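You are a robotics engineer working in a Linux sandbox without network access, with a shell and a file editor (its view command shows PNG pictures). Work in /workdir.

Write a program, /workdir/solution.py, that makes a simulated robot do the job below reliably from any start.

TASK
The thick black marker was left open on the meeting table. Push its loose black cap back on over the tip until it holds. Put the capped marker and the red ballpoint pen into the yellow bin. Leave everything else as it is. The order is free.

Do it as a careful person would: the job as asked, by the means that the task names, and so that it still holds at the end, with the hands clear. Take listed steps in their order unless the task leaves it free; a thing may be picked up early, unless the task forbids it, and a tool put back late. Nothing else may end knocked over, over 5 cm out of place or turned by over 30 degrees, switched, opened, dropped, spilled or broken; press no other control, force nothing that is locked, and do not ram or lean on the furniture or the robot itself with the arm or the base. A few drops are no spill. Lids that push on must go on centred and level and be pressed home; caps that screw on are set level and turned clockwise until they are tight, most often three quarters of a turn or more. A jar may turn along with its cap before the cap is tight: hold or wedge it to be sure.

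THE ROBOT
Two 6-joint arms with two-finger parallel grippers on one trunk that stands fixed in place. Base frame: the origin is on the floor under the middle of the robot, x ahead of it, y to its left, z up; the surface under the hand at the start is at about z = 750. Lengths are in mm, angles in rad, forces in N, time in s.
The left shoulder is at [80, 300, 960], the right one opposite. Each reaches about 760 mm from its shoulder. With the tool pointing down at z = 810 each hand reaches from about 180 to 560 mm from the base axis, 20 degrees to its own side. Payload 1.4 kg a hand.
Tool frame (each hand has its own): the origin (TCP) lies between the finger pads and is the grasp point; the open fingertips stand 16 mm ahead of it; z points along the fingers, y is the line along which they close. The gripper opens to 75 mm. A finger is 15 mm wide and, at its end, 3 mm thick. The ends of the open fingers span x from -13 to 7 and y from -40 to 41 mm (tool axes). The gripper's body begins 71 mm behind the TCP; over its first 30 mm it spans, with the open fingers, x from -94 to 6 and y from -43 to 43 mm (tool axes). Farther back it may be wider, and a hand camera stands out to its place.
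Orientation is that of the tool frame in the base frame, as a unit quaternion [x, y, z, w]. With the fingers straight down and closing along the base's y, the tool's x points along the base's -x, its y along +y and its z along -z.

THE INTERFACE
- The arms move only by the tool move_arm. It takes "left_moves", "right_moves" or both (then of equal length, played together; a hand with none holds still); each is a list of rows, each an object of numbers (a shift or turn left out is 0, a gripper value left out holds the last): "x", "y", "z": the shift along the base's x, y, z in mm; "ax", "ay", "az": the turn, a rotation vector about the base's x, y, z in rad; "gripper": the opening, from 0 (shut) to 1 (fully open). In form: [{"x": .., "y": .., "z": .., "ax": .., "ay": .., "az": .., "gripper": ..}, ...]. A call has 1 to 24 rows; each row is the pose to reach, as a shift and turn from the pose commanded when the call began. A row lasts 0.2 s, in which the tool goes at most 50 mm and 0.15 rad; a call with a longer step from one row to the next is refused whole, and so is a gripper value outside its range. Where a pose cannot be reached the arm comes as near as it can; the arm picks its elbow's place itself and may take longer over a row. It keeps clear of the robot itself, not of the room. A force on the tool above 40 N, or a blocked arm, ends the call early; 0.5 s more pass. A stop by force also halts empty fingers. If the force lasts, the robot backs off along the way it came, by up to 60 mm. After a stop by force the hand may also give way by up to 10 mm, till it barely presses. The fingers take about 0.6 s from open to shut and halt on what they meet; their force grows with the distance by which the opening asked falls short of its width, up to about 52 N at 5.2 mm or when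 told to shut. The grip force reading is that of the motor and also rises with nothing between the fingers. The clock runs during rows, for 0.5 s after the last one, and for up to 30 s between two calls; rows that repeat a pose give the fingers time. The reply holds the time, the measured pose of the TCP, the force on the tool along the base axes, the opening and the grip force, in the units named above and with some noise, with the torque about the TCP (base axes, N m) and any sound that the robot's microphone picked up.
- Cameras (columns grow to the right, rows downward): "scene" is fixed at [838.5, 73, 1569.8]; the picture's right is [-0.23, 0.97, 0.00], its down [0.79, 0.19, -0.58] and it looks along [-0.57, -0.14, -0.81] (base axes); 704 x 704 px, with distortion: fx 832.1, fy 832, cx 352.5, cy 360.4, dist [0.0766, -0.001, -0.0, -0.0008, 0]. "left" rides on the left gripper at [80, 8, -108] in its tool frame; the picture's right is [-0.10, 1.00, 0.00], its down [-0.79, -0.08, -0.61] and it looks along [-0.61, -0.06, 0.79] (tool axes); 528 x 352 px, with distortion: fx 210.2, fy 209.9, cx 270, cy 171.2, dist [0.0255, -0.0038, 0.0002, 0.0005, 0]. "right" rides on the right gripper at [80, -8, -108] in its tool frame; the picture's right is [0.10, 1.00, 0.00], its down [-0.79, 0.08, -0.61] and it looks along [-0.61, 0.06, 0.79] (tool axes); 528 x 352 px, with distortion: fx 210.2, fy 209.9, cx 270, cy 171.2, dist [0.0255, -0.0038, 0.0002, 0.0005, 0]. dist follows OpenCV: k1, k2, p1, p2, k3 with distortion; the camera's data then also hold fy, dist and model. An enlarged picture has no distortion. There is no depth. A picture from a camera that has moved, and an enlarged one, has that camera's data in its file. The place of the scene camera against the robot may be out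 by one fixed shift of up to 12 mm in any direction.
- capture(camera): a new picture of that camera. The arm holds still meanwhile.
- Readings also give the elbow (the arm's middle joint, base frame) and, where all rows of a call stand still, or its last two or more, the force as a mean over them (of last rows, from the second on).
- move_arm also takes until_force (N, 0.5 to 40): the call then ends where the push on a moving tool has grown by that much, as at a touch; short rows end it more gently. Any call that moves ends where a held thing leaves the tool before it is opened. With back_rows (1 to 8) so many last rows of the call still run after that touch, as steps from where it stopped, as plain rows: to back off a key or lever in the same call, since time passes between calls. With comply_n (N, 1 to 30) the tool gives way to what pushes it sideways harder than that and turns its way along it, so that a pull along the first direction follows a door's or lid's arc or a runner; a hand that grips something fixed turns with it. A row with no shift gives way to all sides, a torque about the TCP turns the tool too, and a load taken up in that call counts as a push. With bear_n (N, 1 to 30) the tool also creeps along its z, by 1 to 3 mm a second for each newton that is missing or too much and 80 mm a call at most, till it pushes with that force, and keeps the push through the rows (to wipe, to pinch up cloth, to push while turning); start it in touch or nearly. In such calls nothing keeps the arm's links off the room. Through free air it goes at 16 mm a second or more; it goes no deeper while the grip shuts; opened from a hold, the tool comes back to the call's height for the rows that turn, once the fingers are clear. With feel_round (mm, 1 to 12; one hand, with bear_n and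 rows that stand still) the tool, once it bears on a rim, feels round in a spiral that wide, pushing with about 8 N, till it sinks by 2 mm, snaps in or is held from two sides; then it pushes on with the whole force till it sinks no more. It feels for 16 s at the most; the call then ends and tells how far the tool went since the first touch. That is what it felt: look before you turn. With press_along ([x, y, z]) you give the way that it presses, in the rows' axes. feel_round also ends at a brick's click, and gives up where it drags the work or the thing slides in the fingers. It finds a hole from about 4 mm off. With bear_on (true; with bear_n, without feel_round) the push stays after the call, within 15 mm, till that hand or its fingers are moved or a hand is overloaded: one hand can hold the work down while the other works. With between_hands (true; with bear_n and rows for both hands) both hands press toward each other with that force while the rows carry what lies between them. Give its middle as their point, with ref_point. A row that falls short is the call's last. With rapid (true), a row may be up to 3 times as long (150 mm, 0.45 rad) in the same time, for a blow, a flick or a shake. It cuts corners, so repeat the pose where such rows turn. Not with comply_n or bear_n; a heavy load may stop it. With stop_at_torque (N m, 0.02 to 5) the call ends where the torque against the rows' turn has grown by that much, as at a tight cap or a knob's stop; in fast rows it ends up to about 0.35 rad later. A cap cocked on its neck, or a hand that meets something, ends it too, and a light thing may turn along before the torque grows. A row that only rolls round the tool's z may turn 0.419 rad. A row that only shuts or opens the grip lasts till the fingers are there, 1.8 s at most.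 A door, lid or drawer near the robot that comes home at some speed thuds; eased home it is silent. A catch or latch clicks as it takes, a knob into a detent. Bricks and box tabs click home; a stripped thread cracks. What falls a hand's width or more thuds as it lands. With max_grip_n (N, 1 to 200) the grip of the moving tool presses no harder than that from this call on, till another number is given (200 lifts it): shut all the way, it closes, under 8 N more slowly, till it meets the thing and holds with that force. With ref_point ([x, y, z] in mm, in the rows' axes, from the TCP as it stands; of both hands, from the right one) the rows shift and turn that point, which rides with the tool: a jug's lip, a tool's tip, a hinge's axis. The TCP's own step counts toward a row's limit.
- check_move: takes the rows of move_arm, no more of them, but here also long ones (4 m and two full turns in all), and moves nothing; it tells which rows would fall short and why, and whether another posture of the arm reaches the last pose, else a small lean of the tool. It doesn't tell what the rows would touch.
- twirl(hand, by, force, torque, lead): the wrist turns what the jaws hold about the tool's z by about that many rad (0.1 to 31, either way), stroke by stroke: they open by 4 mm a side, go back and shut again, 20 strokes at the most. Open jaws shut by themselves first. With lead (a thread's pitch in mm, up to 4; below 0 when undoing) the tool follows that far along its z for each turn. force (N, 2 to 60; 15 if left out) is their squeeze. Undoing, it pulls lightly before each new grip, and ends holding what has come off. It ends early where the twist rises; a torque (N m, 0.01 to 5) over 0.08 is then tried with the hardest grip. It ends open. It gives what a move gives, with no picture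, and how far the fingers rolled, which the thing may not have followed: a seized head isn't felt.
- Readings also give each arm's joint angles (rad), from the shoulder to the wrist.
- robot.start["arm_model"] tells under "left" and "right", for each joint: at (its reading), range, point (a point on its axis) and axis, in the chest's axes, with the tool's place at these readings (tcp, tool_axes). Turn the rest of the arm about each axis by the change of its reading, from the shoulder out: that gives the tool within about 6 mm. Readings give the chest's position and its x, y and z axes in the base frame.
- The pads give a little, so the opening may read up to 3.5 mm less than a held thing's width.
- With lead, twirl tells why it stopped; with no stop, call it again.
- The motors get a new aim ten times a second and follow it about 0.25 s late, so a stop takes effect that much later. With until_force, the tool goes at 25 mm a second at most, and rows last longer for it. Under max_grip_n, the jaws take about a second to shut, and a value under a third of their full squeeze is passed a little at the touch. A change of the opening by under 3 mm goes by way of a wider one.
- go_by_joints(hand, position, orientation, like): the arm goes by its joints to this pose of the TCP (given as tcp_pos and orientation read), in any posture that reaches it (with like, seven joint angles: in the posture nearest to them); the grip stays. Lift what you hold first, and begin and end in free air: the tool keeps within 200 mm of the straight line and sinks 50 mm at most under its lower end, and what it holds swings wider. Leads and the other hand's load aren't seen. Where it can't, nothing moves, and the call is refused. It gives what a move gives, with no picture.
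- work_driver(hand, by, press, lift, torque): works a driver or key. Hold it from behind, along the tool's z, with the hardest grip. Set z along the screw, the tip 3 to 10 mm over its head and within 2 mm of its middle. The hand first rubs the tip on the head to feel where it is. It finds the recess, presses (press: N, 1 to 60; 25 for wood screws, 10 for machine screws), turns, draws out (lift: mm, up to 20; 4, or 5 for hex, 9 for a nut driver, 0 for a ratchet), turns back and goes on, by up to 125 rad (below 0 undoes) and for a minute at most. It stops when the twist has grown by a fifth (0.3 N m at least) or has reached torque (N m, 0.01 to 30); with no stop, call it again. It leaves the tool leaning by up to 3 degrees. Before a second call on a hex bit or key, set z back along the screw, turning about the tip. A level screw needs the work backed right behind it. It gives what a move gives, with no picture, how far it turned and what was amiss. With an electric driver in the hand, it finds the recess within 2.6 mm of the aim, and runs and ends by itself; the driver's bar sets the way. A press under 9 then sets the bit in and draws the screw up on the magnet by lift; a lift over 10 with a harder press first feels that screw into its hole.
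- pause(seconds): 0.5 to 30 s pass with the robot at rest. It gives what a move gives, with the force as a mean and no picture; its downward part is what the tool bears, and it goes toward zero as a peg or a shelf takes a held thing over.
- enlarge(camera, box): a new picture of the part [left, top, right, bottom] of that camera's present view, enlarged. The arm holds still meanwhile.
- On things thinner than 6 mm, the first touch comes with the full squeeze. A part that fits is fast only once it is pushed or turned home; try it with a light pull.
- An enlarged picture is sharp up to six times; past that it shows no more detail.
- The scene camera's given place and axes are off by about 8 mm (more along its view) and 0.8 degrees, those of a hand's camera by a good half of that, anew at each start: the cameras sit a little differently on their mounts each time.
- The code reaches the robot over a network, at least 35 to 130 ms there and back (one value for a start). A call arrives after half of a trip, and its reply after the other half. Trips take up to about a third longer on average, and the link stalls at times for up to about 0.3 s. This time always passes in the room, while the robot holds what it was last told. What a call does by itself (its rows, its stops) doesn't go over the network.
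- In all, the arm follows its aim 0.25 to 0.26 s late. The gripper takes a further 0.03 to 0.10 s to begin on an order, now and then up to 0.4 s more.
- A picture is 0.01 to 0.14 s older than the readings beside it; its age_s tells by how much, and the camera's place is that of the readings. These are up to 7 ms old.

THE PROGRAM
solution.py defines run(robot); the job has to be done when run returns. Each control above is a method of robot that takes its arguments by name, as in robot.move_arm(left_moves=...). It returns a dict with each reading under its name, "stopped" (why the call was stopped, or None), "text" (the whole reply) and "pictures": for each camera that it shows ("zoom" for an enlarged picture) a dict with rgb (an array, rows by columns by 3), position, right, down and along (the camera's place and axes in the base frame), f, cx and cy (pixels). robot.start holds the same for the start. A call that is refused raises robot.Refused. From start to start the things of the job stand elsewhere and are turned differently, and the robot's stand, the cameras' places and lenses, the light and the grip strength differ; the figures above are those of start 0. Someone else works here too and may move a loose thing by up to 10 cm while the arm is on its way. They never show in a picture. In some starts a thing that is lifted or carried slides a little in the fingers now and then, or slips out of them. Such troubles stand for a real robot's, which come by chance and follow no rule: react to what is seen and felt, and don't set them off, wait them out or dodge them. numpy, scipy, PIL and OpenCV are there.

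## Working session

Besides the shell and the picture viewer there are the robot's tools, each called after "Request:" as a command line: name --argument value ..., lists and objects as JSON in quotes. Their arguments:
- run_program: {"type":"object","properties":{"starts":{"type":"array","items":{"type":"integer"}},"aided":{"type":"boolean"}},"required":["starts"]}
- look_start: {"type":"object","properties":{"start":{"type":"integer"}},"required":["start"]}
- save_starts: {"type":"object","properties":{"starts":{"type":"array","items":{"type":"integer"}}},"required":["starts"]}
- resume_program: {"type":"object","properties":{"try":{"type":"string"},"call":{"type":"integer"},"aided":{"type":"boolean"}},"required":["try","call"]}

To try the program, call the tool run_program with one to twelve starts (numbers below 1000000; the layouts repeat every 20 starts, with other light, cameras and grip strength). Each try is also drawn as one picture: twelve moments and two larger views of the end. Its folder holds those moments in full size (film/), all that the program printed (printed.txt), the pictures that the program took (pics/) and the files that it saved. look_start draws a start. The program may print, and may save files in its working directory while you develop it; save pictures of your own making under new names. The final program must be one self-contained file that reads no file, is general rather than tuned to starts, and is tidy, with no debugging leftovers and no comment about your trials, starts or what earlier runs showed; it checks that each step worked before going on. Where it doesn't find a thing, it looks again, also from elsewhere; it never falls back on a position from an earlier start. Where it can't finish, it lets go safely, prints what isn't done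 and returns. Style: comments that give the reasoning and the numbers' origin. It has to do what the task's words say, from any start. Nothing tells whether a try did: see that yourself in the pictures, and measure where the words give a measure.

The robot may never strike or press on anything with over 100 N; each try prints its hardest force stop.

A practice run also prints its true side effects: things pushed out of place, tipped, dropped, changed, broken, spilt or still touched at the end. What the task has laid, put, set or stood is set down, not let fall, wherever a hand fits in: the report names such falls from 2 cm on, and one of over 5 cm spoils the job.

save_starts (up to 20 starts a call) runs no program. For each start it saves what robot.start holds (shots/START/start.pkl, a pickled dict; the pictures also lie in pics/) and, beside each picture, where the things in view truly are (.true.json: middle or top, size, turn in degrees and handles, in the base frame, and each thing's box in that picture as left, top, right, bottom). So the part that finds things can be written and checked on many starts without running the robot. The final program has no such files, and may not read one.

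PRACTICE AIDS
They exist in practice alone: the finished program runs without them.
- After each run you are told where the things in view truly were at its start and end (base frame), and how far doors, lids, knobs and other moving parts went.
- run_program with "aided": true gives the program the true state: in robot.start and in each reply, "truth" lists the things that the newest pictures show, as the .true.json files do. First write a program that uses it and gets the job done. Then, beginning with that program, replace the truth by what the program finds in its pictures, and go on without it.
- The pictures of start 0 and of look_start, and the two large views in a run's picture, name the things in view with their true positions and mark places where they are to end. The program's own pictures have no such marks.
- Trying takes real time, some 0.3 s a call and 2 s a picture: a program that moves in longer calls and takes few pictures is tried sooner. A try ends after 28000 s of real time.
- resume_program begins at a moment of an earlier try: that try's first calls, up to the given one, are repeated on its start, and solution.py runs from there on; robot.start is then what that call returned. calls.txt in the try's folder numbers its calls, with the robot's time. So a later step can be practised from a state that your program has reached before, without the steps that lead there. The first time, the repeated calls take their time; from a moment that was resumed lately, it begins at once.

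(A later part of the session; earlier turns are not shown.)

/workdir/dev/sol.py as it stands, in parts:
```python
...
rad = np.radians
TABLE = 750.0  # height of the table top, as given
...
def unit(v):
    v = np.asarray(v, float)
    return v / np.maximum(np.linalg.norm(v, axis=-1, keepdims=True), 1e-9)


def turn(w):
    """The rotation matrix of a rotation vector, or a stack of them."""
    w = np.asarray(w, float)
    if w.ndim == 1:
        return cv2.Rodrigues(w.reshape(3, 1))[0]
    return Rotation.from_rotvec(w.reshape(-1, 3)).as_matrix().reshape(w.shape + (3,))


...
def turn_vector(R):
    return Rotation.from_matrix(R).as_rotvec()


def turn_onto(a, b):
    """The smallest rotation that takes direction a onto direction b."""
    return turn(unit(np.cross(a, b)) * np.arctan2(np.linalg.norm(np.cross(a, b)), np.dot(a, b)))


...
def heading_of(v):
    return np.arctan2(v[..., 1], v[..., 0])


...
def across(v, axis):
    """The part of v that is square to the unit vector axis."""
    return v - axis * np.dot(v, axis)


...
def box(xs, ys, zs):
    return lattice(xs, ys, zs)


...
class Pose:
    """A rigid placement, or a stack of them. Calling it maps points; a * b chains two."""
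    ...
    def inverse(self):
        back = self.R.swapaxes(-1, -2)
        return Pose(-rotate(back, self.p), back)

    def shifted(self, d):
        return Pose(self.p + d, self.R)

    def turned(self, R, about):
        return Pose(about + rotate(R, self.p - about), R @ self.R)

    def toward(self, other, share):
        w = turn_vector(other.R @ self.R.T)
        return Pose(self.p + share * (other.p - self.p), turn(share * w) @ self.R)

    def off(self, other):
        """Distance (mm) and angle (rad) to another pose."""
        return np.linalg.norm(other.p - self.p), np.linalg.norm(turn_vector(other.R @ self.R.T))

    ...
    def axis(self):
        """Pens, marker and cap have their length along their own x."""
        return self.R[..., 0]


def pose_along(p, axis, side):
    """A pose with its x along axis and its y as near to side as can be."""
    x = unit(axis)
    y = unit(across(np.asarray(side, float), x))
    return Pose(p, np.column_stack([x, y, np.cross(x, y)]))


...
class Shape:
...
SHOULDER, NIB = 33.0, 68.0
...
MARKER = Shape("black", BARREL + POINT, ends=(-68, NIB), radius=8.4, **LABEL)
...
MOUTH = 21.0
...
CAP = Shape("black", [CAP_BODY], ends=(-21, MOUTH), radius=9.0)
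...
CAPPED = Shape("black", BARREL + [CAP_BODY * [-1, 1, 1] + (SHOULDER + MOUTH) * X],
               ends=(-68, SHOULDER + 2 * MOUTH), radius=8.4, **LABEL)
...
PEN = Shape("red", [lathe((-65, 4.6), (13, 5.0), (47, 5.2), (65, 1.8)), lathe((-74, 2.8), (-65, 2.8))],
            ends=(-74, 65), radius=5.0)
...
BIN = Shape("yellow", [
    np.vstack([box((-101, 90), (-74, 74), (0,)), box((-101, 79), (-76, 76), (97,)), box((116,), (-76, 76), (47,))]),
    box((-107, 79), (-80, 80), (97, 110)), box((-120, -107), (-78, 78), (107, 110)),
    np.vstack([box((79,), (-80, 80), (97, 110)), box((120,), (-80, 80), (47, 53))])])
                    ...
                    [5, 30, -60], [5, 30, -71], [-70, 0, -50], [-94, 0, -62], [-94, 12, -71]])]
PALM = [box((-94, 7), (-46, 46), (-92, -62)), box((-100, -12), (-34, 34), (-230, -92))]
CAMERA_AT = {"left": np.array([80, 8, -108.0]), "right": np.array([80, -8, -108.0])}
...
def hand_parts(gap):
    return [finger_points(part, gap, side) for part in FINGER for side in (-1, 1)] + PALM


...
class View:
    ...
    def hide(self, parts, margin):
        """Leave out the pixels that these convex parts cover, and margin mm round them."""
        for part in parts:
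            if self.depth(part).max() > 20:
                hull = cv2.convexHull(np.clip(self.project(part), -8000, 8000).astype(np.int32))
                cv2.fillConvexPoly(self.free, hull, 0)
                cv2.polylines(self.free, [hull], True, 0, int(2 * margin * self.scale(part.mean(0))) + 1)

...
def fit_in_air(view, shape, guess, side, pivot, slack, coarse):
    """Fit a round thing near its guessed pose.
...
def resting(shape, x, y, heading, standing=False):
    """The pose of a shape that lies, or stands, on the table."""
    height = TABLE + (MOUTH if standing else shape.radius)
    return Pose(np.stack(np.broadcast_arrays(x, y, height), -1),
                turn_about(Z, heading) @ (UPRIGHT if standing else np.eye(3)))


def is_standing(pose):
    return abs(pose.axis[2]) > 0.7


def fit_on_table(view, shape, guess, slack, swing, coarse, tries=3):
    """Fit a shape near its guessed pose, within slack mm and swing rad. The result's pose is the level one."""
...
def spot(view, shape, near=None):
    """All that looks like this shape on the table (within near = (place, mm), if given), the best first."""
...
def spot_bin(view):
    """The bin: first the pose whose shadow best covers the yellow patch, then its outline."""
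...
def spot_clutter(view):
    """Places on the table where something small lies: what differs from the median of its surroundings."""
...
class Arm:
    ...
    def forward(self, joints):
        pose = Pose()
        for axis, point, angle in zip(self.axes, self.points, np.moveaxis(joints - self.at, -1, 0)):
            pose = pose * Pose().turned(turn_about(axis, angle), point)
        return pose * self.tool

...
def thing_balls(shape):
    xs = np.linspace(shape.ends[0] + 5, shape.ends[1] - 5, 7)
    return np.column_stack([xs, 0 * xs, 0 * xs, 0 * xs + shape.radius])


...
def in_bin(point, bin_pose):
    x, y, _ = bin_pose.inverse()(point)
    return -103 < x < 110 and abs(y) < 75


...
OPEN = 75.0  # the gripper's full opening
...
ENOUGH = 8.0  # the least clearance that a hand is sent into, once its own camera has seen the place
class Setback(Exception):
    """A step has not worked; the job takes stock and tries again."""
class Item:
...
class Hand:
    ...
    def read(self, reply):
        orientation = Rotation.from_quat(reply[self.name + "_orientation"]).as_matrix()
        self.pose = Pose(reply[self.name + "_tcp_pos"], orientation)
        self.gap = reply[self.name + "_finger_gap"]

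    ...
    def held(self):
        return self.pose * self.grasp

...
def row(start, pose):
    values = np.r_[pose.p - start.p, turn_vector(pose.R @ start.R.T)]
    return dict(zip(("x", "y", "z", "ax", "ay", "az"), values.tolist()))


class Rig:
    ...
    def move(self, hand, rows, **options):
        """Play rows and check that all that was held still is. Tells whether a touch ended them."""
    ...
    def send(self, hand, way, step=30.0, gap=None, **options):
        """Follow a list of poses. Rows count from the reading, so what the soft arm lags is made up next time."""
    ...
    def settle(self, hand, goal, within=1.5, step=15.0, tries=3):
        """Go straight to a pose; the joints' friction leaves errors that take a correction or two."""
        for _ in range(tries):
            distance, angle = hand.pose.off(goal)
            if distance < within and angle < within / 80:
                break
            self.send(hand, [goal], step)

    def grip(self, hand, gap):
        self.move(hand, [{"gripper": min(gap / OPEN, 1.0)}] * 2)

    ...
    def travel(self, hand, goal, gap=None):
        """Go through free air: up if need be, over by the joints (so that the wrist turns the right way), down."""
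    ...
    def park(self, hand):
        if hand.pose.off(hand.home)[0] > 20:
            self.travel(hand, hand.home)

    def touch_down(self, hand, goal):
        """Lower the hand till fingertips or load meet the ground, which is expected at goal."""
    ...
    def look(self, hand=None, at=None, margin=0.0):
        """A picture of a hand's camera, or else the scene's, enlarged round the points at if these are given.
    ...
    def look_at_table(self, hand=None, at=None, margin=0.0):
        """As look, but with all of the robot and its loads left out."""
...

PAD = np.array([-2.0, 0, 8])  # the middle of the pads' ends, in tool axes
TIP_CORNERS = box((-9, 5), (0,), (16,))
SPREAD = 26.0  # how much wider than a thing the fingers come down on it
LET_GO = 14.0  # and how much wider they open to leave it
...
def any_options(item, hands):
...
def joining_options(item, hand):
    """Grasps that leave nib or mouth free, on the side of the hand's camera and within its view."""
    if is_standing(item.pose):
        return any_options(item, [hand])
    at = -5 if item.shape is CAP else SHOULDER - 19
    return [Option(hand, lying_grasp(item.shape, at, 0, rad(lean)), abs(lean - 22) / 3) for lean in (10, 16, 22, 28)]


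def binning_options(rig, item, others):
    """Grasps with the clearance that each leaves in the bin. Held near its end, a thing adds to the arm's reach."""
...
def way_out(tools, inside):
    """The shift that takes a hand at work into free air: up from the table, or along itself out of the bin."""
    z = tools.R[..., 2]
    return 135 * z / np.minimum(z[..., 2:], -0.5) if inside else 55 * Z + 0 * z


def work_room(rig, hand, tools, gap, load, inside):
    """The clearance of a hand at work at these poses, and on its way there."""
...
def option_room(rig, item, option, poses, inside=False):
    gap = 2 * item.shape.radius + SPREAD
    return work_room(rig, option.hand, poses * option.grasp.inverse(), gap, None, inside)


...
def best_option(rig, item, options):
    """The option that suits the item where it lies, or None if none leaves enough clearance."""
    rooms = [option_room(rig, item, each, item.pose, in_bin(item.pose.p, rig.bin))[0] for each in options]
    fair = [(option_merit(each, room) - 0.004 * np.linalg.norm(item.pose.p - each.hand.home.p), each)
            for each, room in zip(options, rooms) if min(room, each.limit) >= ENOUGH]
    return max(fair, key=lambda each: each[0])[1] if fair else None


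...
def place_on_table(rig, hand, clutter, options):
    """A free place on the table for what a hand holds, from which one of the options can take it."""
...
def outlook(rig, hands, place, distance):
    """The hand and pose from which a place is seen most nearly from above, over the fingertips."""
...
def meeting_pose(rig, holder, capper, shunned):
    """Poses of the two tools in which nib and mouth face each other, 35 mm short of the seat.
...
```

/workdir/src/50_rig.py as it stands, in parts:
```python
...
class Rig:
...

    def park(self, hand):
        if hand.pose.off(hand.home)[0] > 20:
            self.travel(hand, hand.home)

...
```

```bash
cd /workdir; python3 - <<'E'
p='src/50_rig.py'; s=open(p).read()
s+='''
    def refit_grasp(self, hand, view, slack):
        """See how a thing lies in the fingers; they let it slide and swing only in their own plane."""
        along, aside, swing = slack
        pad = hand.pose(PAD)
        found = fit_in_air(view, hand.item.shape, hand.held, hand.pose.R[:, 1],
                           pad - across(pad - hand.held.p, hand.held.axis), (along, 1, aside, swing, 0.02), 1.5)
        if found is None or found.score < 0.5 or found.seen < 0.1:
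            return False
        hand.grasp = hand.pose.inverse() * found.pose
        return True

    def check_grasp(self, hand):
        view = self.look(hand, hand.held(np.outer(hand.item.shape.ends, X)), 30)
        return self.refit_grasp(hand, view, (20, 6, 0.3))
'''
open(p,'w').write(s)
p='src/60_plans.py'; s=open(p).read()
s=s.replace('''PAD = np.array([-2.0, 0, 8])  # the middle of the pads' ends, in tool axes
TIP_CORNERS = box((-9, 5), (0,), (16,))
''','')
open(p,'w').write(s)
p='src/20_shapes.py'; s=open(p).read()
s=s.replace("PALM = [","""PAD = np.array([-2.0, 0, 8])  # where the pads hold a lying thing
TIP_CORNERS = box((-9, 5), (0,), (16,))
PALM = [""")
open(p,'w').write(s)
E
cat > src/70_join.py <<'E'


# ---------------------------------------------------------------- putting the cap on

SEATED = SHOULDER - NIB  # the gap from nib to mouth, once the cap is home


def point_of(item, pose):
    """The nib or the mouth."""
    return pose(item.shape.ends[1] * X)


class Joining:
    """One hand holds the marker still, the other brings the cap.

    The cap goes on only within about 4 mm and 5 degrees, and the hands' readings are worse than that.
    So the readings serve only to carry on from what the two hands' cameras have seen.
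    """

    def __init__(self, rig, holder, capper):
        self.rig, self.holder, self.capper = rig, holder, capper
        self.offset = Pose()  # how the cap lies, as the holder has it, against its own hand's reading
        self.ahead = 0.0  # how far the orders have run ahead of the cap: the soft arms make it a push

    @property
    def cap(self):
        return self.capper.held * self.offset

    @property
    def way(self):
        """The direction of the push, as the mean of both readings."""
        return unit(self.capper.held.axis - self.holder.held.axis)

    def errors(self):
        """The gap from nib to mouth, the cap's miss to the side, and the turn that would line it up."""
        marker, cap = self.holder.held, self.cap
        apart = cap(MOUTH * X) - marker(NIB * X)
        return apart @ marker.axis, across(apart, marker.axis), turn_onto(cap.axis, -marker.axis)

    def aim(self, gap):
        now, aside, R = self.errors()
        return self.capper.pose.turned(R, self.capper.held(MOUTH * X)).shifted((now - gap) * self.way - aside)

    def expected(self, hand):
        """The other hand's part, where this hand's camera should see it."""
        return self.cap if hand is self.holder else self.capper.held * self.cap.inverse() * self.holder.held

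    def measure(self, slack):
        """Look with both cameras. Tells whether each has seen the other hand's part."""
        views, engaged = {}, self.errors()[0] < 0
        for hand in (self.holder, self.capper):
            other = self.rig.other(hand).item
            points = np.vstack([hand.pose(PAD), self.expected(hand)(np.outer(other.shape.ends[1] - np.array([0, 50]), X))])
            views[hand] = self.rig.look(hand, points, 12 + slack)
            if not engaged:
                self.rig.refit_grasp(hand, views[hand], (3, 1.5, 0.03))
        # Each camera tells how far the other part lies and leans out of the plane through its own part.
        normals, shifts, leans = [], [], []
        for hand, view in views.items():
            other, guess = self.rig.other(hand), self.expected(hand)
            own, shape = hand.item.shape, other.item.shape
            view.hide([hand.held(part) for part in own.parts + own.blank], 0.5)
            fingers = [other.grasp.inverse()(part) for part in hand_parts(other.gap)[:4]]
            shape = Shape(shape.colour, shape.parts, shape.blank + fingers, shape.rings, shape.ends, shape.radius)
            normal = unit(np.cross(hand.held.axis, hand.held.p - view.position))
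            found = fit_in_air(view, shape, guess, normal, point_of(other.item, guess),
                               (slack, slack, slack, slack / 110, slack / 90), 1.0 + slack / 10)
            if found is None or found.score < 0.55 or found.seen < 0.2:
                continue
            moved = point_of(other.item, found.pose) - point_of(other.item, guess)
            normals.append(normal)
            shifts.append(normal @ moved * (1 if hand is self.holder else -1))
            leans.append(normal @ (found.pose.axis - guess.axis))
            if hand is self.holder and not engaged:  # this camera sees the gap from the side
                normals.append(hand.held.axis)
                shifts.append(hand.held.axis @ moved)
                leans.append(0.0)
        if normals:
            cap = self.cap
            shift, lean = np.linalg.lstsq(np.array(normals), np.column_stack([shifts, leans]), rcond=0.1)[0].T
            cap = cap.turned(turn_onto(cap.axis, unit(cap.axis + lean)), cap(MOUTH * X)).shifted(shift)
            self.offset = self.capper.held.inverse() * cap
        return len(normals) == 3 - engaged

    def line_up(self):
        """Close in by steps, till the cap stands 5 mm before the nib, within 1.5 mm and 2 degrees."""
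        slack, gap, blind = 14.0, 18.0, 0
        for _ in range(9):
            seen = self.measure(slack)
            now, aside, R = self.errors()
            miss, angle = np.linalg.norm(aside), np.linalg.norm(turn_vector(R))
            if seen and now < 8 and miss < 1.5 and angle < rad(2):
                return
            blind += not seen
            if blind > 2:
                raise Setback("the cameras do not make out nib and cap")
            slack = 5.0 if seen else 14.0
            gap = 5.0 if seen and (miss < 6 or gap == 5) else 10.0
            self.rig.settle(self.capper, self.aim(gap), within=1.0, step=6.0)
        raise Setback("the cap does not come into line")

    def advance(self, distance):
        before = self.errors()[0]
        self.rig.send(self.capper, [self.capper.pose.shifted(distance * self.way)], 3.0)
        self.ahead += distance - (before - self.errors()[0])

    def rock(self):
        """Free a cap that has jammed askew: tilt it all round about its mouth, under the push."""
        tool, mouth = self.capper.pose, self.capper.held(MOUTH * X)
        frame = pose_along(mouth, self.way, Z).R
        turns = [turn(frame @ (0, np.cos(a), np.sin(a)) * rad(6)) for a in np.arange(13) * np.pi / 6]
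        self.rig.move(self.capper, [row(tool, tool.turned(R, mouth)) for R in turns] + [row(tool, tool)] * 2)

    def push_home(self):
        """Push till the cap snaps on. That takes about 5 N, and the arms give about 1 N for each mm."""
        self.rig.heard = ""
        for gap in (-6, -17):  # the nib's cone is narrower than the mouth, so there is still play to steer in
            self.rig.settle(self.capper, self.aim(gap), within=2.0, step=4.0, tries=2)
            if self.errors()[0] > gap + 6:
                raise Setback("the nib does not enter the cap")
        if self.measure(3.0):
            self.rig.send(self.capper, [self.aim(-20)], 3.0)
        while "snap" not in self.rig.heard and self.ahead < 26:
            self.advance(6.0)
        if "snap" not in self.rig.heard:
            self.rock()
        return "snap" in self.rig.heard

    def holds(self):
        """Take the push back and pull lightly: the cap comes off only at about 9 N."""
        self.rig.heard, before = "", self.errors()[0]
        self.advance(-self.ahead - 6)
        return "pop" not in self.rig.heard and self.errors()[0] - before < 3

    def withdraw(self, gap):
        self.rig.send(self.capper, [self.capper.pose.shifted(-(gap + max(self.ahead, 0)) * self.way)], 10.0)
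E
cat > src/80_job.py <<'E'


# ---------------------------------------------------------------- the job

SURE = 0.8  # score of a thing's outline from close by; what only looks like it stays under this
# Places to look at when the scene camera does not show a thing; each look covers about 250 mm.
SEARCH = [np.array([x, y, TABLE]) for x, y in ((350, 0), (350, 200), (350, -200), (260, 100), (260, -100),
                                               (520, 220), (520, -260), (320, 400), (320, -400), (560, 0))]


def ends_of(item):
    return item.pose(np.outer(item.shape.ends, X))


class Job(Rig):
    def __init__(self, robot):
        super().__init__(robot)
        self.pen, self.marker, self.cap = Item("pen", PEN), Item("marker", MARKER), Item("cap", CAP)
        self.bin_is_known = False
        self.bin_in_scene = None
        self.clutter = None
        self.put_in = []  # what has been seen lying in the bin
        self.failed_meetings = []

    def holder_of(self, item):
        return next((hand for hand in self.hands if hand.item is item), None)

    def go(self, hand, goal, gap=None):
        self.park(self.other(hand))
        self.travel(hand, goal, gap)

    def overlook(self, place, distance=110):
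        hand, pose = outlook(self, [hand for hand in self.hands if not hand.item] or self.hands, place, distance)
        self.go(hand, pose, None if hand.item else OPEN)
        return hand

    # ---- the bin

    def find_bin(self):
        """The scene camera places the bin to about 40 mm only; a hand's camera then looks from close by."""
        for hand in self.hands:
            self.park(hand)
        scene = self.look_at_table()
        rough = spot_bin(scene)
        from_scene = rough is not None and rough.score > 0.6
        if not from_scene:
            self.bin = None
            for place in SEARCH:
                rough = spot_bin(self.look_at_table(self.overlook(place + 150 * X, 260)))
                if rough and rough.score > 0.6 and rough.seen > 0.5:
                    break
            else:
                raise Setback("the bin is not to be seen")
        self.bin = rough.pose
        view = self.look_at_table(self.overlook(self.bin.p + 60 * Z, 190))
        close = fit_on_table(view, BIN, self.bin, 45, 0.1, 9.0)
        close = close and fit_on_table(view, BIN, close.pose, 9, 0.04, 3.0)
        if not close or close.score < 0.6:
            raise Setback("the bin is not where the scene camera showed it")
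        self.bin, self.bin_is_known = close.pose, True
        if from_scene:  # so that the scene camera's hints agree with the hands from now on
            self.scene = self.scene.shifted(close.pose.p - rough.pose.p)
            scene.position = scene.pivot = self.scene.p
            self.bin_in_scene = rough.seeming.shifted(close.pose.p - rough.pose.p)
        if self.clutter is None:
            self.clutter = spot_clutter(scene)

    def check_bin(self):
        """Someone may have moved the bin since it was measured."""
        if self.bin_in_scene is None:
            return
        found = fit_on_table(self.look_at_table(), BIN, self.bin_in_scene, 12, 0.04, 4.0)
        if found and found.seen > 0.25 and (found.score < 0.5 or found.seeming.off(self.bin_in_scene)[0] > 12):
            self.bin_is_known = False
            raise Setback("the bin has been moved")

    # ---- finding things

    def table_view(self, hand, item, place, at=None, margin=0.0):
        """A picture in which to look for the item near place: without the bin and the other things."""
        view = self.look_at_table(hand, at, margin)
        if place is None or not in_bin(place, self.bin):
            view.hide([self.bin(part) for part in BIN.parts], 3)
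        if item is self.cap and self.marker.pose and not self.holder_of(self.marker):
            view.hide([self.marker.pose(part) for part in MARKER.parts + MARKER.blank], 6)
        return view

    def scene_hints(self, item):
        return [found.pose.p for found in spot(self.table_view(None, item, None), item.shape)[:3] if found.score > 0.6]

    def find(self, item):
        """Look for a thing from above: where it was last, where the scene camera sees its like, then all over."""
        def places():
            if item.pose:
                yield item.pose.p * [1, 1, 0] + TABLE * Z
            for hand in self.hands:
                self.park(hand)
            yield from self.scene_hints(item)
            yield from SEARCH
            yield self.bin.p

        visited = []
        for place in places():
            leads = [place]
            while leads:
                place = leads.pop(0)
                if any(np.linalg.norm(place - before) < 40 for before in visited):
                    continue
                visited.append(place)
                hand = self.overlook(place)
                for found in spot(self.table_view(hand, item, place), item.shape)[:3]:
                    if found.score < 0.6:
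                        break
                    if np.linalg.norm(found.pose.p - place) > 70:
                        leads.append(found.pose.p)
                    elif self.confirm(hand, item, found.pose):
                        return
        item.pose = None
        raise Setback(f"the {item.name} is not to be found")

    def confirm(self, hand, item, guess):
        """An enlarged picture tells whether it is the thing, and which way round it lies."""
        view = self.table_view(hand, item, guess.p, guess(np.outer(item.shape.ends, X)), 30)
        guesses = [found.pose for found in spot(view, item.shape, (guess.p, 40))[:3]] + [guess]
        guesses += [pose * Pose(sum(item.shape.ends) * X, turn(np.pi * Z)) for pose in guesses if not is_standing(pose)]
        fits = [fit_on_table(view, item.shape, pose, 3, 0 if is_standing(pose) else 0.04, 1.5, 1) for pose in guesses]
        best = max((found for found in fits if found and found.seen > 0.6), key=lambda found: found.score, default=None)
        if best is None or best.score < SURE:
            return False
        item.pose = best.pose
        return True

    def track(self, hand, item, slack):
        """Look again at a thing that the hand is coming down on."""
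        view = self.table_view(hand, item, item.pose.p, ends_of(item), slack + 14)
        swing = 0 if is_standing(item.pose) else slack / 150
        found = fit_on_table(view, item.shape, item.pose, slack, swing, 1.0 + slack / 12)
        if found is None or found.score < SURE - 0.1 or found.seen < 0.25:
            raise Setback(f"the {item.name} is no longer where it was")
        item.pose = found.pose
        return found.seeming

    # ---- taking up and setting down

    def pick(self, item, option):
        hand, standing, inside = option.hand, is_standing(item.pose), in_bin(item.pose.p, self.bin)

        def goal(share=0.0):
            tool = item.pose * option.grasp.inverse()
            return tool.shifted(share * way_out(tool, inside))

        self.go(hand, goal(1.0), 2 * item.shape.radius + SPREAD)
        self.check_bin()
        self.track(hand, item, 20)
        if option_room(self, item, option, item.pose, inside)[0] < ENOUGH - 4:
            raise Setback(f"the hand has no room at the {item.name}")
        # A last look from just over the thing: 22 mm is the height of the marker, or of the cap's held half.
        self.settle(hand, goal(24 / way_out(hand.pose, inside)[2]), within=3.0)
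        seeming = self.track(hand, item, 8)
        if standing:
            self.settle(hand, goal(0.2), within=2.0, step=8.0)
            self.settle(hand, goal(), within=2.0, step=8.0)
            seeming = self.track(hand, item, 6)
            self.settle(hand, goal(), within=2.0, step=8.0)
        else:
            self.touch_down(hand, goal())
        grasp = hand.pose.inverse() * seeming
        self.grip(hand, 0.0)
        # The pads give, so the opening reads up to 3.5 mm less than the width; a clip adds 3 mm.
        if not -3.5 < hand.gap - 2 * item.shape.radius < 4:
            raise Setback(f"the fingers did not close on the {item.name}")
        # Closing centres the thing between the pads.
        pad = PAD - across(PAD - grasp.p, grasp.axis)
        hand.item = item
        hand.grasp = grasp.turned(turn_onto(grasp.axis, unit(grasp.axis * [1, 0, 1])), pad).shifted(-pad[1] * Y)
        self.clutter = self.clutter[cdist(self.clutter, item.pose(thing_balls(item.shape)[:, :3])).min(1) > 35]
        self.send(hand, [hand.pose.shifted(way_out(hand.pose, inside))], 12.0)
        self.check_grasp(hand)

    def let_go(self, hand, inside):
        item, hand.item = hand.item, None
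        pose = hand.held
        heading = heading_of(pose.R[:, 1] if is_standing(pose) else pose.axis)
        item.pose = resting(item.shape, *pose.p[:2], heading, is_standing(pose))
        self.grip(hand, hand.gap + LET_GO)
        out = hand.pose.shifted(way_out(hand.pose, inside))
        self.send(hand, [hand.pose.toward(out, share) for share in (0.08, 0.2, 0.4, 1)])

    def lay_down(self, hand, options=()):
        """Set what a hand holds on the table, so that one of the options can take it up again."""
        lying = [each.pose(thing_balls(each.shape)[:, :3]) for each in (self.pen, self.marker, self.cap)
                 if each.pose and not self.holder_of(each) and not (each is self.cap and self.marker.shape is CAPPED)]
        pose = place_on_table(self, hand, np.vstack([self.clutter] + lying), options)
        goal = pose * hand.grasp.inverse()
        self.go(hand, goal.shifted(way_out(goal, False)))
        self.touch_down(hand, goal)
        self.let_go(hand, False)

    def fetch(self, item, wanted):
        """Take a thing up in one of the wanted grasps; if none suits how it lies, first lay it otherwise."""
        self.find(item)
        options = wanted()
        if best_option(self, item, options) is None:
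            free = [hand for hand in self.hands if not hand.item]
            first = best_option(self, item, any_options(item, free)) or best_option(self, item, any_options(item, self.hands))
            if first is None:
                raise Setback(f"no hand can get at the {item.name}")
            if first.hand.item:
                self.lay_down(first.hand)
            self.pick(item, first)
            self.lay_down(first.hand, options)
            self.find(item)
            options = wanted()
        option = best_option(self, item, options)
        if option is None:
            raise Setback(f"the {item.name} cannot be taken as it is needed")
        if option.hand.item:
            self.lay_down(option.hand)
        self.pick(item, option)

    # ---- the steps of the job

    def put_away(self, item):
        hand = self.holder_of(item)
        if hand and place_in_bin(self, hand, item, hand.grasp, self.put_in)[1] < ENOUGH + 6:
            options = binning_options(self, item, self.put_in)
            if max((each.limit for each in options), default=0) > place_in_bin(self, hand, item, hand.grasp, self.put_in)[1] + 4:
                self.lay_down(hand, options)
        if not self.holder_of(item):
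            self.fetch(item, lambda: binning_options(self, item, self.put_in))
        hand = self.holder_of(item)
        for _ in range(3):
            pose, room = place_in_bin(self, hand, item, hand.grasp, self.put_in)
            goal, planned = pose * hand.grasp.inverse(), self.bin
            entry = goal.shifted(way_out(goal, True))
            if room < 2:
                self.lay_down(hand, binning_options(self, item, self.put_in))
                raise Setback(f"the {item.name} does not go into the bin as it is held")
            self.go(hand, entry)
            self.check_bin()
            self.check_grasp(hand)
            found = fit_on_table(self.look_at_table(hand), BIN, self.bin, 12, 0.04, 3.0)
            if found and found.score > 0.6 and found.seen > 0.2:
                self.bin = found.pose
            goal = self.bin * planned.inverse() * pose * hand.grasp.inverse()
            if work_room(self, hand, goal, hand.gap + LET_GO, hand.load, True)[0] > min(room - 2, ENOUGH):
                break
        self.settle(hand, goal.shifted(way_out(goal, True)), within=3.0)
        self.send(hand, [goal.shifted(0.5 * way_out(goal, True))], 20.0)
        self.touch_down(hand, goal)
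        self.let_go(hand, True)
        self.put_in.append(item)

    def put_cap_on(self):
        while not (self.holder_of(self.marker) and self.holder_of(self.cap)):
            if not self.holder_of(self.marker):
                taken = self.holder_of(self.cap)
                self.fetch(self.marker, lambda: joining_options(
                    self.marker, self.other(taken) if taken else self.hands[int(self.marker.pose.p[1] < 0)]))
            else:
                capper = self.other(self.holder_of(self.marker))
                self.fetch(self.cap, lambda: joining_options(self.cap, capper))
        holder, capper = self.holder_of(self.marker), self.holder_of(self.cap)
        frame, hold, bring = meeting_pose(self, holder, capper, self.failed_meetings)
        self.failed_meetings.append(frame)
        self.park(capper)
        self.travel(holder, hold)
        self.settle(holder, hold, within=4.0)
        joining = Joining(self, holder, capper)
        self.travel(capper, bring.shifted(60 * frame.axis))
        self.check_grasp(holder)
        self.check_grasp(capper)
        try:
            self.settle(capper, joining.aim(18), within=2.0)
            joining.line_up()
            if not (joining.push_home() and joining.holds()):
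                raise Setback("the cap has not snapped on")
        except Setback:
            joining.withdraw(40 - joining.errors()[0])
            raise
        capper.item = None
        self.marker.shape = CAPPED
        self.grip(capper, 45.0)
        joining.withdraw(50)
        self.park(capper)
        self.check_grasp(holder)

    def recover(self):
        """Bring hands that were at work back into free air."""
        for hand in self.hands:
            if not hand.item and hand.gap < 25:
                self.grip(hand, 30.0)
            inside = self.bin is not None and in_bin(hand.pose.p, self.bin)
            height = TABLE + (150 if inside or not self.bin_is_known else 70) - hand.pose.p[2]
            if height > 20:
                out = way_out(hand.pose, inside)
                self.send(hand, [hand.pose.shifted(out * height / out[2])], 20.0)

    def work(self):
        steps = [("the pen is not in the bin", lambda: self.pen in self.put_in, lambda: self.put_away(self.pen)),
                 ("the cap is not on the marker", lambda: self.marker.shape is CAPPED, self.put_cap_on),
                 ("the marker is not in the bin", lambda: self.marker in self.put_in, lambda: self.put_away(self.marker))]
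        for undone, done, step in steps:
            for _ in range(6):
                if done():
                    break
                try:
                    self.recover()
                    if not self.bin_is_known:
                        self.find_bin()
                    step()
                except Setback as setback:
                    print(f"Trying again: {setback}.")
            if not done():
                print(f"Not done: {undone}.")
        for hand in self.hands:
            self.park(hand)


def run(robot):
    Job(robot).work()
E
cat > dev/hooks.py <<'E'


# ================= dev hooks =================
import pickle as _pickle, time as _time, traceback as _tb, functools as _ft
_LOG = []; _STATE = dict(t=0.0, n=0, truth={}, pic=0)
def _pack(r):
    r = dict(r)
    if r.get("pictures"):
        r["pictures"] = {k: {**v, "rgb": None} for k, v in r["pictures"].items()}
    return r
class _Rec:
    def __init__(s, robot):
        s.r = robot; s.start = robot.start; s.Refused = getattr(robot, "Refused", Exception); _LOG.append(("start", {}, _pack(robot.start))); s.see(robot.start)
    def see(s, o):
        if o.get("truth"): _STATE["truth"] = {t["name"]: t for t in o["truth"]}
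        _STATE["t"] = o.get("time", _STATE["t"])
    def __getattr__(s, name):
        def call(**kw):
            o = getattr(s.r, name)(**kw); _LOG.append((name, kw, _pack(o))); _STATE["n"] += 1; s.see(o)
            extra = [l for l in o["text"].splitlines() if l.startswith("heard")]
            if o.get("stopped") or extra: P("   !!", name, o.get("stopped"), extra)
            return o
        return call
def P(*a): print("%3d %6.1f" % (_STATE["n"], _STATE["t"]), *a, flush=True)
def _d(T):
    if T is None: return "None"
    return "%s hd%d el%d" % (T.p.round(1), np.degrees(heading_of(T.axis)), np.degrees(np.arcsin(np.clip(T.axis[2], -1, 1))))
def _tool(T): return "%s hd%d lean%d" % (T.p.round(1), np.degrees(heading_of(T.axis)), np.degrees(np.arccos(-T.R[2, 2])))
def _arg(a):
    if isinstance(a, (Hand, Item)): return a.name
    if isinstance(a, Option): return "%s grasp %s lim %.0f" % (a.hand.name, _d(a.grasp), min(a.limit, 99))
    if isinstance(a, Pose): return _tool(a)
    if isinstance(a, np.ndarray): return str(a.round())
    if isinstance(a, (int, float)): return "%.1f" % a
    return "."
_TN = dict(pen="ballpoint pen", marker="permanent marker", cap="marker cap")
def _tr(name):
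    t = _STATE["truth"].get(_TN.get(name, name))
    return "" if t is None else "TRUE %s yaw %s tilt %s" % (t["centre"], t.get("yaw"), t.get("tilt"))
def _wrap(cls, name, after=None, before=True):
    f = getattr(cls, name)
    @_ft.wraps(f)
    def g(s, *a, **k):
        if before: P(name, *[_arg(x) for x in a])
        r = f(s, *a, **k)
        if after: P("  ->", name, after(s, r, *a))
        return r
    setattr(cls, name, g)
for _n in ("find", "pick", "lay_down", "put_away", "put_cap_on", "overlook", "recover"): _wrap(Job, _n)
_wrap(Job, "find_bin", lambda s, r: _d(s.bin) + " " + _tr("parts bin"))
_wrap(Job, "confirm", lambda s, r, h, it, g: "%s %s %s" % (r, _d(it.pose), _tr(it.name)), False)
_wrap(Job, "track", lambda s, r, h, it, sl: "%s %s" % (_d(it.pose), _tr(it.name)), False)
_wrap(Job, "let_go", lambda s, r, h, i: _tool(h.pose))
_wrap(Rig, "travel", lambda s, r, h, g, *a: "%s %s off %.1f" % (h.name, _tool(h.pose), h.pose.off(g)[0]), False)
_wrap(Rig, "touch_down", lambda s, r, h, g: "%s vs goal %s" % (_tool(h.pose), (h.pose.p - g.p).round(1)), False)
_wrap(Rig, "grip", lambda s, r, h, g: "%s %.1f" % (h.name, h.gap), False)
_wrap(Rig, "check_grasp", lambda s, r, h: "%s %s grasp %s held %s %s" % (h.name, r, _d(h.grasp), _d(h.held), _tr(h.item.name)), False)
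def _je(s, r, *a):
    g, aside, R = s.errors()
    return "%s gap %.1f miss %.1f angle %.1f ahead %.1f offset %s %s" % (r, g, np.linalg.norm(aside), np.degrees(np.linalg.norm(turn_vector(R))), s.ahead, s.offset.p.round(1), np.degrees(turn_vector(s.offset.R)).round(1))
for _n in ("measure", "advance", "rock", "holds"): _wrap(Joining, _n, _je, False)
def _fw(name):
    f = globals()[name]
    def g(view, shape, *a, **k):
        _STATE["depth"] = _STATE.get("depth", 0) + 1
        try: r = f(view, shape, *a, **k)
        finally: _STATE["depth"] -= 1
        if _STATE["depth"] == 0:
            for x in (r[:3] if isinstance(r, list) else [r]):
                P("       ", name, shape.colour, shape.ends, None if x is None else "%.2f/%.2f %s v %s" % (x.score, x.seen, _d(x.pose), np.r_[x.values[:3], np.degrees(x.values[3:])].round(1)))
            if "_SHOW" in globals(): _SHOW(name, view, shape, r, a)
        return r
    globals()[name] = g
for _n in ("fit_on_table", "fit_in_air", "spot"): _fw(_n)
_pib = place_in_bin
def place_in_bin(rig, hand, item, grasp, others, rounds=5):
    r = _pib(rig, hand, item, grasp, others, rounds)
    if rounds > 3: P("   place_in_bin", hand.name, _d(rig.bin.inverse() * r[0]), "room %.1f" % r[1])
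    return r
_run = run
def run(robot):
    t0 = _time.time(); c0 = _time.process_time()
    try: globals().get("_experiment", _run)(_Rec(robot))
    except BaseException: _tb.print_exc(file=__import__("sys").stdout)
    finally:
        P("END real %.0f cpu %.0f" % (_time.time() - t0, _time.process_time() - c0))
        if "_REPLAY" not in globals(): _pickle.dump(_LOG, open("rec.pkl", "wb"))
E
cat > dev/build.sh <<'E'
cd /workdir; cat src/*.py > dev/sol.py
if [ "$1" = dev ]; then cat dev/sol.py dev/hooks.py $2 > solution.py; fi
if [ "$1" = final ]; then cp dev/sol.py solution.py; fi
E
bash dev/build.sh dev; python3 -c "import solution"; python3 -m pyflakes dev/sol.py 2>&1 | head
```

```text
python3.13: No module named pyflakes
```

Request:
run_program --starts '[0]' --aided true

```text
start 0: the program ran to its end; ended at 0 s after 1 calls; force stops 0; side effects: none; picture: runs/007_start0/film.png
truly, at the start (base frame, mm): permanent marker middle [369.0, 152.0, 758.0], turned -97.0 degrees; parts bin middle [564.0, 4.0, 805.0], turned -98.0 degrees; ballpoint pen middle [424.0, -187.0, 755.0], turned -70.0 degrees; red pen button middle [358.0, -212.0, 755.0], slid to -0.0 (shut 0.0, open 5.0); pencil middle [510.0, 219.0, 754.0], turned -85.0 degrees; marker cap middle [351.0, -50.0, 771.0], turned -90.0 degrees; ballpoint pen middle [620.0, 645.0, 755.0], turned 169.0 degrees
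truly, at the end (base frame, mm): permanent marker middle [369.0, 152.0, 758.0], turned -97.0 degrees; parts bin middle [564.0, 4.0, 805.0], turned -98.0 degrees; ballpoint pen middle [424.0, -187.0, 755.0], turned -70.0 degrees; red pen button middle [358.0, -212.0, 755.0], slid to -0.0 (shut 0.0, open 5.0); pencil middle [510.0, 219.0, 754.0], turned -85.0 degrees; marker cap middle [351.0, -50.0, 771.0], turned -90.0 degrees; ballpoint pen middle [620.0, 645.0, 755.0], turned 169.0 degrees
truly, parts that move: red pen button slides from 0 (shut) to 5 (open) mm: -0 at the start, -0 to -0 on the way, -0 at the end
  0    0.0 recover
  0    0.0 find_bin
  1    0.0         fit_on_table yellow (0, 0) 0.88/0.92 [545.6  12.2 739.3] hd-98 el0 v [ -8.2  -5.3 -10.7   1.    0.4  -0.4]
  1    0.0         fit_on_table yellow (0, 0) 0.18/0.76 [579.9  21.  750.4] hd-35 el0 v [ 7.1 -3.4  0.4 -4.3  0.  -0.1]
  1    0.0         fit_on_table yellow (0, 0) 0.62/0.85 [552.3  35.3 741.2] hd81 el0 v [-6.5  5.9 -8.8 -1.6  0.4 -0.2]
  1    0.0         fit_on_table yellow (0, 0) 0.17/0.86 [554.6  27.1 750. ] hd152 el0 v [-4.2 -4.3  0.   3.6 -0.   0. ]
  1    0.0 overlook [546.  12. 799.] 190.0
Traceback (most recent call last):
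  File "solution.py", line 1675, in run
    try: globals().get("_experiment", _run)(_Rec(robot))
         ~~~~~~~~~~~~~~~~~~~~~~~~~~~~~~~~~~^^^^^^^^^^^^^
  File "solution.py", line 1592, in run
    Job(robot).work()
    ~~~~~~~~~~~~~~~^^
  File "solution.py", line 1581, in work
    self.find_bin()
    ~~~~~~~~~~~~~^^
  File "solution.py", line 1637, in g
    r = f(s, *a, **k)
  File "solution.py", line 1326, in find_bin
    view = self.look_at_table(self.overlook(self.bin.p + 60 * Z, 190))
                              ~~~~~~~~~~~~~^^^^^^^^^^^^^^^^^^^^^^^^^^
  File "solution.py", line 1637, in g
    r = f(s, *a, **k)
  File "solution.py", line 1305, in overlook
    self.go(hand, pose, None if hand.item else OPEN)
    ~~~~~~~^^^^^^^^^^^^^^^^^^^^^^^^^^^^^^^^^^^^^^^^^
  File "solution.py", line 1301, in go
    self.travel(hand, goal, gap)
    ~~~~~~~~~~~^^^^^^^^^^^^^^^^^
  File "solution.py", line 1637, in g
    r = f(s, *a, **k)
  File "solution.py", line 877, in travel
    way = [a] * (a.off(hand.pose)[0] > 1) + [hand.arm.forward(q) for q in np.linspace(first, last, count + 1)[1:-1]]
          ~~~~^~~~~~~~~~~~~~~~~~~~~~~~~~~
TypeError: can't multiply sequence by non-int of type 'numpy.bool'
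  1    0.0 END real 3 cpu 0
```

```bash
cd /workdir; wc -l src/*.py; python3 - <<'E'
p='src/50_rig.py'; s=open(p).read()
a=s.index("        way = [a] * (a.off"); b=s.index("    def park(self")
s=s[:a]+'''        way = [hand.arm.forward(joints) for joints in np.linspace(first, last, count + 1)]
        way = way[int(a.off(hand.pose)[0] < 1):len(way) - int(b.off(goal)[0] < 1)]
        self.send(hand, way + [goal], 36.0, gap)

'''+s[b:]
open(p,'w').write(s)
E
bash dev/build.sh dev
```

```text
  132 src/10_geometry.py
   66 src/20_shapes.py
  249 src/30_vision.py
  148 src/35_search.py
  110 src/40_arms.py
  234 src/50_rig.py
  196 src/60_plans.py
  136 src/70_join.py
  321 src/80_job.py
 1592 total
```

Request:
run_program --starts '[0]' --aided true

```text
start 0: the program ran to its end; ended at 374 s after 350 calls; force stops 0; side effects: black marker is still touched; picture: runs/008_start0/film.png
truly, at the start (base frame, mm): permanent marker middle [369.0, 152.0, 758.0], turned -97.0 degrees; parts bin middle [564.0, 4.0, 805.0], turned -98.0 degrees; ballpoint pen middle [424.0, -187.0, 755.0], turned -70.0 degrees; red pen button middle [358.0, -212.0, 755.0], slid to -0.0 (shut 0.0, open 5.0); pencil middle [510.0, 219.0, 754.0], turned -85.0 degrees; marker cap middle [351.0, -50.0, 771.0], turned -90.0 degrees; ballpoint pen middle [620.0, 645.0, 755.0], turned 169.0 degrees
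truly, at the end (base frame, mm): permanent marker middle [418.0, 303.0, 884.0], turned -3.0 degrees; parts bin middle [564.0, 4.0, 805.0], turned -98.0 degrees; ballpoint pen middle [424.0, -187.0, 755.0], turned -70.0 degrees; pencil middle [510.0, 219.0, 754.0], turned -85.0 degrees; marker cap middle [351.0, -50.0, 771.0], turned -90.0 degrees; red pen button middle [358.0, -212.0, 755.0], slid to -0.0 (shut 0.0, open 5.0)
truly, parts that move: red pen button slides from 0 (shut) to 5 (open) mm: -0 at the start, -0 to -0 on the way, -0 at the end; cable box lid turns from 0 (shut) to 105 (open) degrees: -0 at the start, -0 to -0 on the way, -0 at the end
the right hand has no free way.
350  373.6 recover
350  373.6 put_cap_on
350  373.6 find cap
Trying again: the right hand has no free way.
Not done: the cap is not on the marker.
350  373.6 recover
350  373.6 put_away marker
350  373.6    place_in_bin left [-25.9  45.5  17. ] hd169 el-4 room 4.9
350  373.6    place_in_bin left [-25.9  45.5  17. ] hd169 el-4 room 4.9
350  373.6 lay_down left .
Trying again: the right hand has no free way.
350  373.6 recover
350  373.6 put_away marker
350  373.6    place_in_bin left [-25.9  45.5  17. ] hd169 el-4 room 4.9
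350  373.6    place_in_bin left [-25.9  45.5  17. ] hd169 el-4 room 4.9
350  373.6 lay_down left .
Trying again: the right hand has no free way.
350  373.6 recover
350  373.6 put_away marker
350  373.6    place_in_bin left [-25.9  45.5  17. ] hd169 el-4 room 4.9
350  373.6    place_in_bin left [-25.9  45.5  17. ] hd169 el-4 room 4.9
350  373.6 lay_down left .
Trying again: the right hand has no free way.
350  373.6 recover
350  373.6 put_away marker
350  373.6    place_in_bin left [-25.9  45.5  17. ] hd169 el-4 room 4.9
350  373.6    place_in_bin left [-25.9  45.5  17. ] hd169 el-4 room 4.9
350  373.6 lay_down left .
Trying again: the right hand has no free way.
350  373.6 recover
350  373.6 put_away marker
350  373.6    place_in_bin left [-25.9  45.5  17. ] hd169 el-4 room 4.9
350  373.6    place_in_bin left [-25.9  45.5  17. ] hd169 el-4 room 4.9
350  373.6 lay_down left .
Trying again: the right hand has no free way.
350  373.6 recover
350  373.6 put_away marker
350  373.6    place_in_bin left [-25.9  45.5  17. ] hd169 el-4 room 4.9
350  373.6    place_in_bin left [-25.9  45.5  17. ] hd169 el-4 room 4.9
350  373.6 lay_down left .
Trying again: the right hand has no free way.
Not done: the marker is not in the bin.
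Traceback (most recent call last):
  File "solution.py", line 1676, in run
    try: globals().get("_experiment", _run)(_Rec(robot))
         ~~~~~~~~~~~~~~~~~~~~~~~~~~~~~~~~~~^^^^^^^^^^^^^
  File "solution.py", line 1593, in run
    Job(robot).work()
    ~~~~~~~~~~~~~~~^^
  File "solution.py", line 1589, in work
    self.park(hand)
    ~~~~~~~~~^^^^^^
  File "solution.py", line 883, in park
    self.travel(hand, hand.home)
    ~~~~~~~~~~~^^^^^^^^^^^^^^^^^
  File "solution.py", line 1638, in g
    r = f(s, *a, **k)
  File "solution.py", line 874, in travel
    raise Setback(f"the {hand.name} hand has no free way")
<run_path>.Setback: the right hand has no free way
350  373.6 END real 721 cpu 44
```

```bash
cd /workdir; head -70 runs/008_start0/printed.txt | cut -c1-190
```

```text
  0    0.0 recover
  0    0.0 find_bin
  1    0.0         fit_on_table yellow (0, 0) 0.88/0.92 [545.6  12.2 739.3] hd-98 el0 v [ -8.2  -5.3 -10.7   1.    0.4  -0.4]
  1    0.0         fit_on_table yellow (0, 0) 0.18/0.76 [579.9  21.  750.4] hd-35 el0 v [ 7.1 -3.4  0.4 -4.3  0.  -0.1]
  1    0.0         fit_on_table yellow (0, 0) 0.62/0.85 [552.3  35.3 741.2] hd81 el0 v [-6.5  5.9 -8.8 -1.6  0.4 -0.2]
  1    0.0         fit_on_table yellow (0, 0) 0.17/0.86 [554.6  27.1 750. ] hd152 el0 v [-4.2 -4.3  0.   3.6 -0.   0. ]
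  1    0.0 overlook [546.  12. 799.] 190.0
  2    4.5   -> travel right [ 545.5 -139.7  922.3] hd90 lean44 off 4.4
  3    4.5         fit_on_table yellow (0, 0) 0.97/0.54 [562.3   4.6 750.5] hd-97 el0 v [16.7 -7.5 11.2  0.7  2.6 -0.8]
  3    4.5         fit_on_table yellow (0, 0) 0.97/0.54 [562.5   6.9 753. ] hd-97 el0 v [ 0.2  2.3  2.5 -0.2  1.4 -0.8]
  3    4.5   -> find_bin [562.5   6.9 753. ] hd-97 el0 TRUE [564.0, 4.0, 805.0] yaw -98.0 tilt 0
  3    4.5 put_away pen
  3    4.5 find pen
  4    8.9   -> travel right [ 397.4 -294.1  879. ] hd179 lean1 off 7.8
  5    8.9         spot red (-74, 65) 0.90/1.00 [ 427.7 -179.5  755.1] hd19 el0 v [ 4.2  2.5  0.1  1.1  0.  -0. ]
  5    8.9         spot red (-74, 65) 0.54/1.00 [ 475.6 -162.   755.2] hd-160 el0 v [-7.4 -4.5  0.2 -4.  -0.1  0.1]
  5    8.9 overlook [ 428. -180.  755.]
  6   12.2   -> travel right [ 449.5 -222.2  861. ] hd120 lean13 off 5.5
  7   12.2         spot red (-74, 65) 0.85/1.00 [ 425.2 -187.3  754.6] hd19 el0 v [-1.8 -1.8 -0.4  1.4 -0.1  0. ]
  8   12.2         spot red (-74, 65) 0.88/1.00 [ 414.8 -190.7  754. ] hd-160 el0 v [ 1.8  1.8 -1.   1.2  0.  -0.5]
  8   12.2         fit_on_table red (-74, 65) 0.84/1.00 [ 415.1 -190.8  753.7] hd-160 el0 v [ 0.3 -0.1 -0.3 -0.   0.1 -0.4]
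  8   12.2         fit_on_table red (-74, 65) 0.89/1.00 [ 425.4 -187.3  754.9] hd19 el0 v [ 0.2 -0.   0.4 -0.1 -0.   0. ]
  8   12.2         fit_on_table red (-74, 65) 0.89/1.00 [ 424.4 -187.6  754.4] hd19 el0 v [ 1.1  0.2  0.4  0.2  0.  -0.3]
  8   12.2         fit_on_table red (-74, 65) 0.84/1.00 [ 415.9 -190.5  753.9] hd-160 el0 v [-0.9 -0.2 -0.7 -0.3 -0.1 -0. ]
  8   12.2   -> confirm True [ 425.4 -187.3  754.9] hd19 el0 TRUE [620.0, 645.0, 755.0] yaw 169.0 tilt 90
  8   12.2 pick pen right grasp [-13.4   0.   19.1] hd180 el25 lim 19
  9   17.8   -> travel right [ 407.8 -195.7  816.7] hd-161 lean23 off 5.4
 10   17.8         fit_on_table yellow (0, 0) 0.89/0.92 [570.6  14.4 748.5] hd-98 el0 v [ 2.4  2.1 -2.2  0.1 -0.2  0.2]
 11   17.8         fit_on_table red (-74, 65) 0.85/1.00 [ 424.3 -184.5  757.9] hd19 el0 v [-1.1  2.8  3.   0.6  0.7 -1.5]
 11   17.8   -> track [ 424.3 -184.5  757.9] hd19 el0 TRUE [620.0, 645.0, 755.0] yaw 169.0 tilt 90
 14   20.1         fit_on_table red (-74, 65) 0.00/0.00 [ 424.3 -184.5  757.9] hd19 el0 v [0. 0. 0. 0. 0. 0.]
Trying again: the pen is no longer where it was.
 14   20.1 recover
 15   21.4 put_away pen
 15   21.4 find pen
 15   21.4 overlook [ 424. -185.  750.]
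 16   25.6   -> travel right [ 452.7 -225.2  859.7] hd120 lean13 off 9.8
 17   25.6         spot red (-74, 65) 0.87/1.00 [ 414.7 -191.6  755.5] hd-160 el0 v [ 1.7  0.9  0.5  1.2  0.1 -0. ]
 18   25.6         spot red (-74, 65) 0.89/1.00 [ 415.  -191.   754.2] hd-160 el0 v [ 2.   1.5 -0.8  1.1  0.  -0.5]
 18   25.6         fit_on_table red (-74, 65) 0.84/1.00 [ 415.3 -191.1  754.2] hd-160 el0 v [ 0.4 -0.1 -0.  -0.1  0.1 -0.4]
 18   25.6         fit_on_table red (-74, 65) 0.84/1.00 [ 414.9 -191.1  754.5] hd-160 el0 v [ 0.2  0.5 -1.  -0.1  0.1 -0.6]
 18   25.6         fit_on_table red (-74, 65) 0.89/1.00 [ 424.3 -187.9  754.3] hd19 el0 v [ 0.9  0.2  0.1  0.3  0.  -0.4]
 18   25.6         fit_on_table red (-74, 65) 0.89/1.00 [ 424.5 -188.   755.4] hd19 el0 v [ 1.3  0.7 -0.1  0.2  0.1 -0.5]
 18   25.6   -> confirm True [ 424.3 -187.9  754.3] hd19 el0 TRUE [620.0, 645.0, 755.0] yaw 169.0 tilt 90
 18   25.6 pick pen right grasp [-34.2   0.   28.8] hd180 el25 lim 21
 19   31.9   -> travel right [ 382.7 -202.2  817.2] hd-161 lean23 off 3.8
 20   31.9         fit_on_table yellow (0, 0) 0.89/0.92 [570.7  14.2 748.4] hd-98 el0 v [ 2.5  1.9 -2.2  0.1 -0.2  0.2]
 21   31.9         fit_on_table red (-74, 65) 0.88/1.00 [ 423.7 -184.3  758.1] hd19 el0 v [-0.7  3.6  3.9  0.5  0.8 -1.6]
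 21   31.9   -> track [ 423.7 -184.3  758.1] hd19 el0 TRUE [620.0, 645.0, 755.0] yaw 169.0 tilt 90
 25   35.3         fit_on_table red (-74, 65) 0.00/0.00 [ 423.7 -184.3  758.1] hd19 el0 v [0. 0. 0. 0. 0. 0.]
Trying again: the pen is no longer where it was.
 25   35.3 recover
 26   36.6 put_away pen
 26   36.6 find pen
 26   36.6 overlook [ 424. -184.  750.]
 27   40.8   -> travel right [ 450.  -222.9  857.7] hd120 lean13 off 7.6
 28   40.8         spot red (-74, 65) 0.87/1.00 [ 414.9 -191.6  755.4] hd-160 el0 v [ 1.9  0.9  0.4  1.1  0.1 -0. ]
 29   40.8         spot red (-74, 65) 0.87/1.00 [ 415.3 -191.1  754.4] hd-161 el0 v [ 2.3  1.4 -0.6  0.9  0.  -0.5]
 29   40.8         fit_on_table red (-74, 65) 0.82/1.00 [ 415.7 -191.1  754.2] hd-161 el0 v [ 0.3 -0.  -0.1 -0.   0.  -0.4]
 29   40.8         fit_on_table red (-74, 65) 0.82/1.00 [ 415.3 -191.2  754.5] hd-161 el0 v [ 0.4  0.5 -0.9 -0.2  0.  -0.5]
 29   40.8         fit_on_table red (-74, 65) 0.89/1.00 [ 425.  -188.   754.8] hd19 el0 v [ 1.2  0.2  0.5  0.4  0.  -0.3]
 29   40.8         fit_on_table red (-74, 65) 0.89/1.00 [ 424.8 -188.1  755.5] hd19 el0 v [ 1.4  0.6  0.   0.1  0.1 -0.4]
 29   40.8   -> confirm True [ 425.  -188.   754.8] hd19 el0 TRUE [620.0, 645.0, 755.0] yaw 169.0 tilt 90
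 29   40.8 pick pen right grasp [-34.2   0.   28.8] hd180 el25 lim 21
 30   46.4   -> travel right [ 384.3 -203.6  817.4] hd-161 lean23 off 4.2
 31   46.4         fit_on_table yellow (0, 0) 0.89/0.92 [570.5  14.3 748.5] hd-98 el0 v [ 2.3  2.  -2.2  0.1 -0.2  0.2]
 32   46.4         fit_on_table red (-74, 65) 0.88/1.00 [ 423.4 -184.5  758.2] hd19 el0 v [-1.6  3.6  3.4  0.7  0.8 -1.5]
 32   46.4   -> track [ 423.4 -184.5  758.2] hd19 el0 TRUE [620.0, 645.0, 755.0] yaw 169.0 tilt 90
 35   48.8         fit_on_table red (-74, 65) 0.00/0.00 [ 423.4 -184.5  758.2] hd19 el0 v [0. 0. 0. 0. 0. 0.]
Trying again: the pen is no longer where it was.
```

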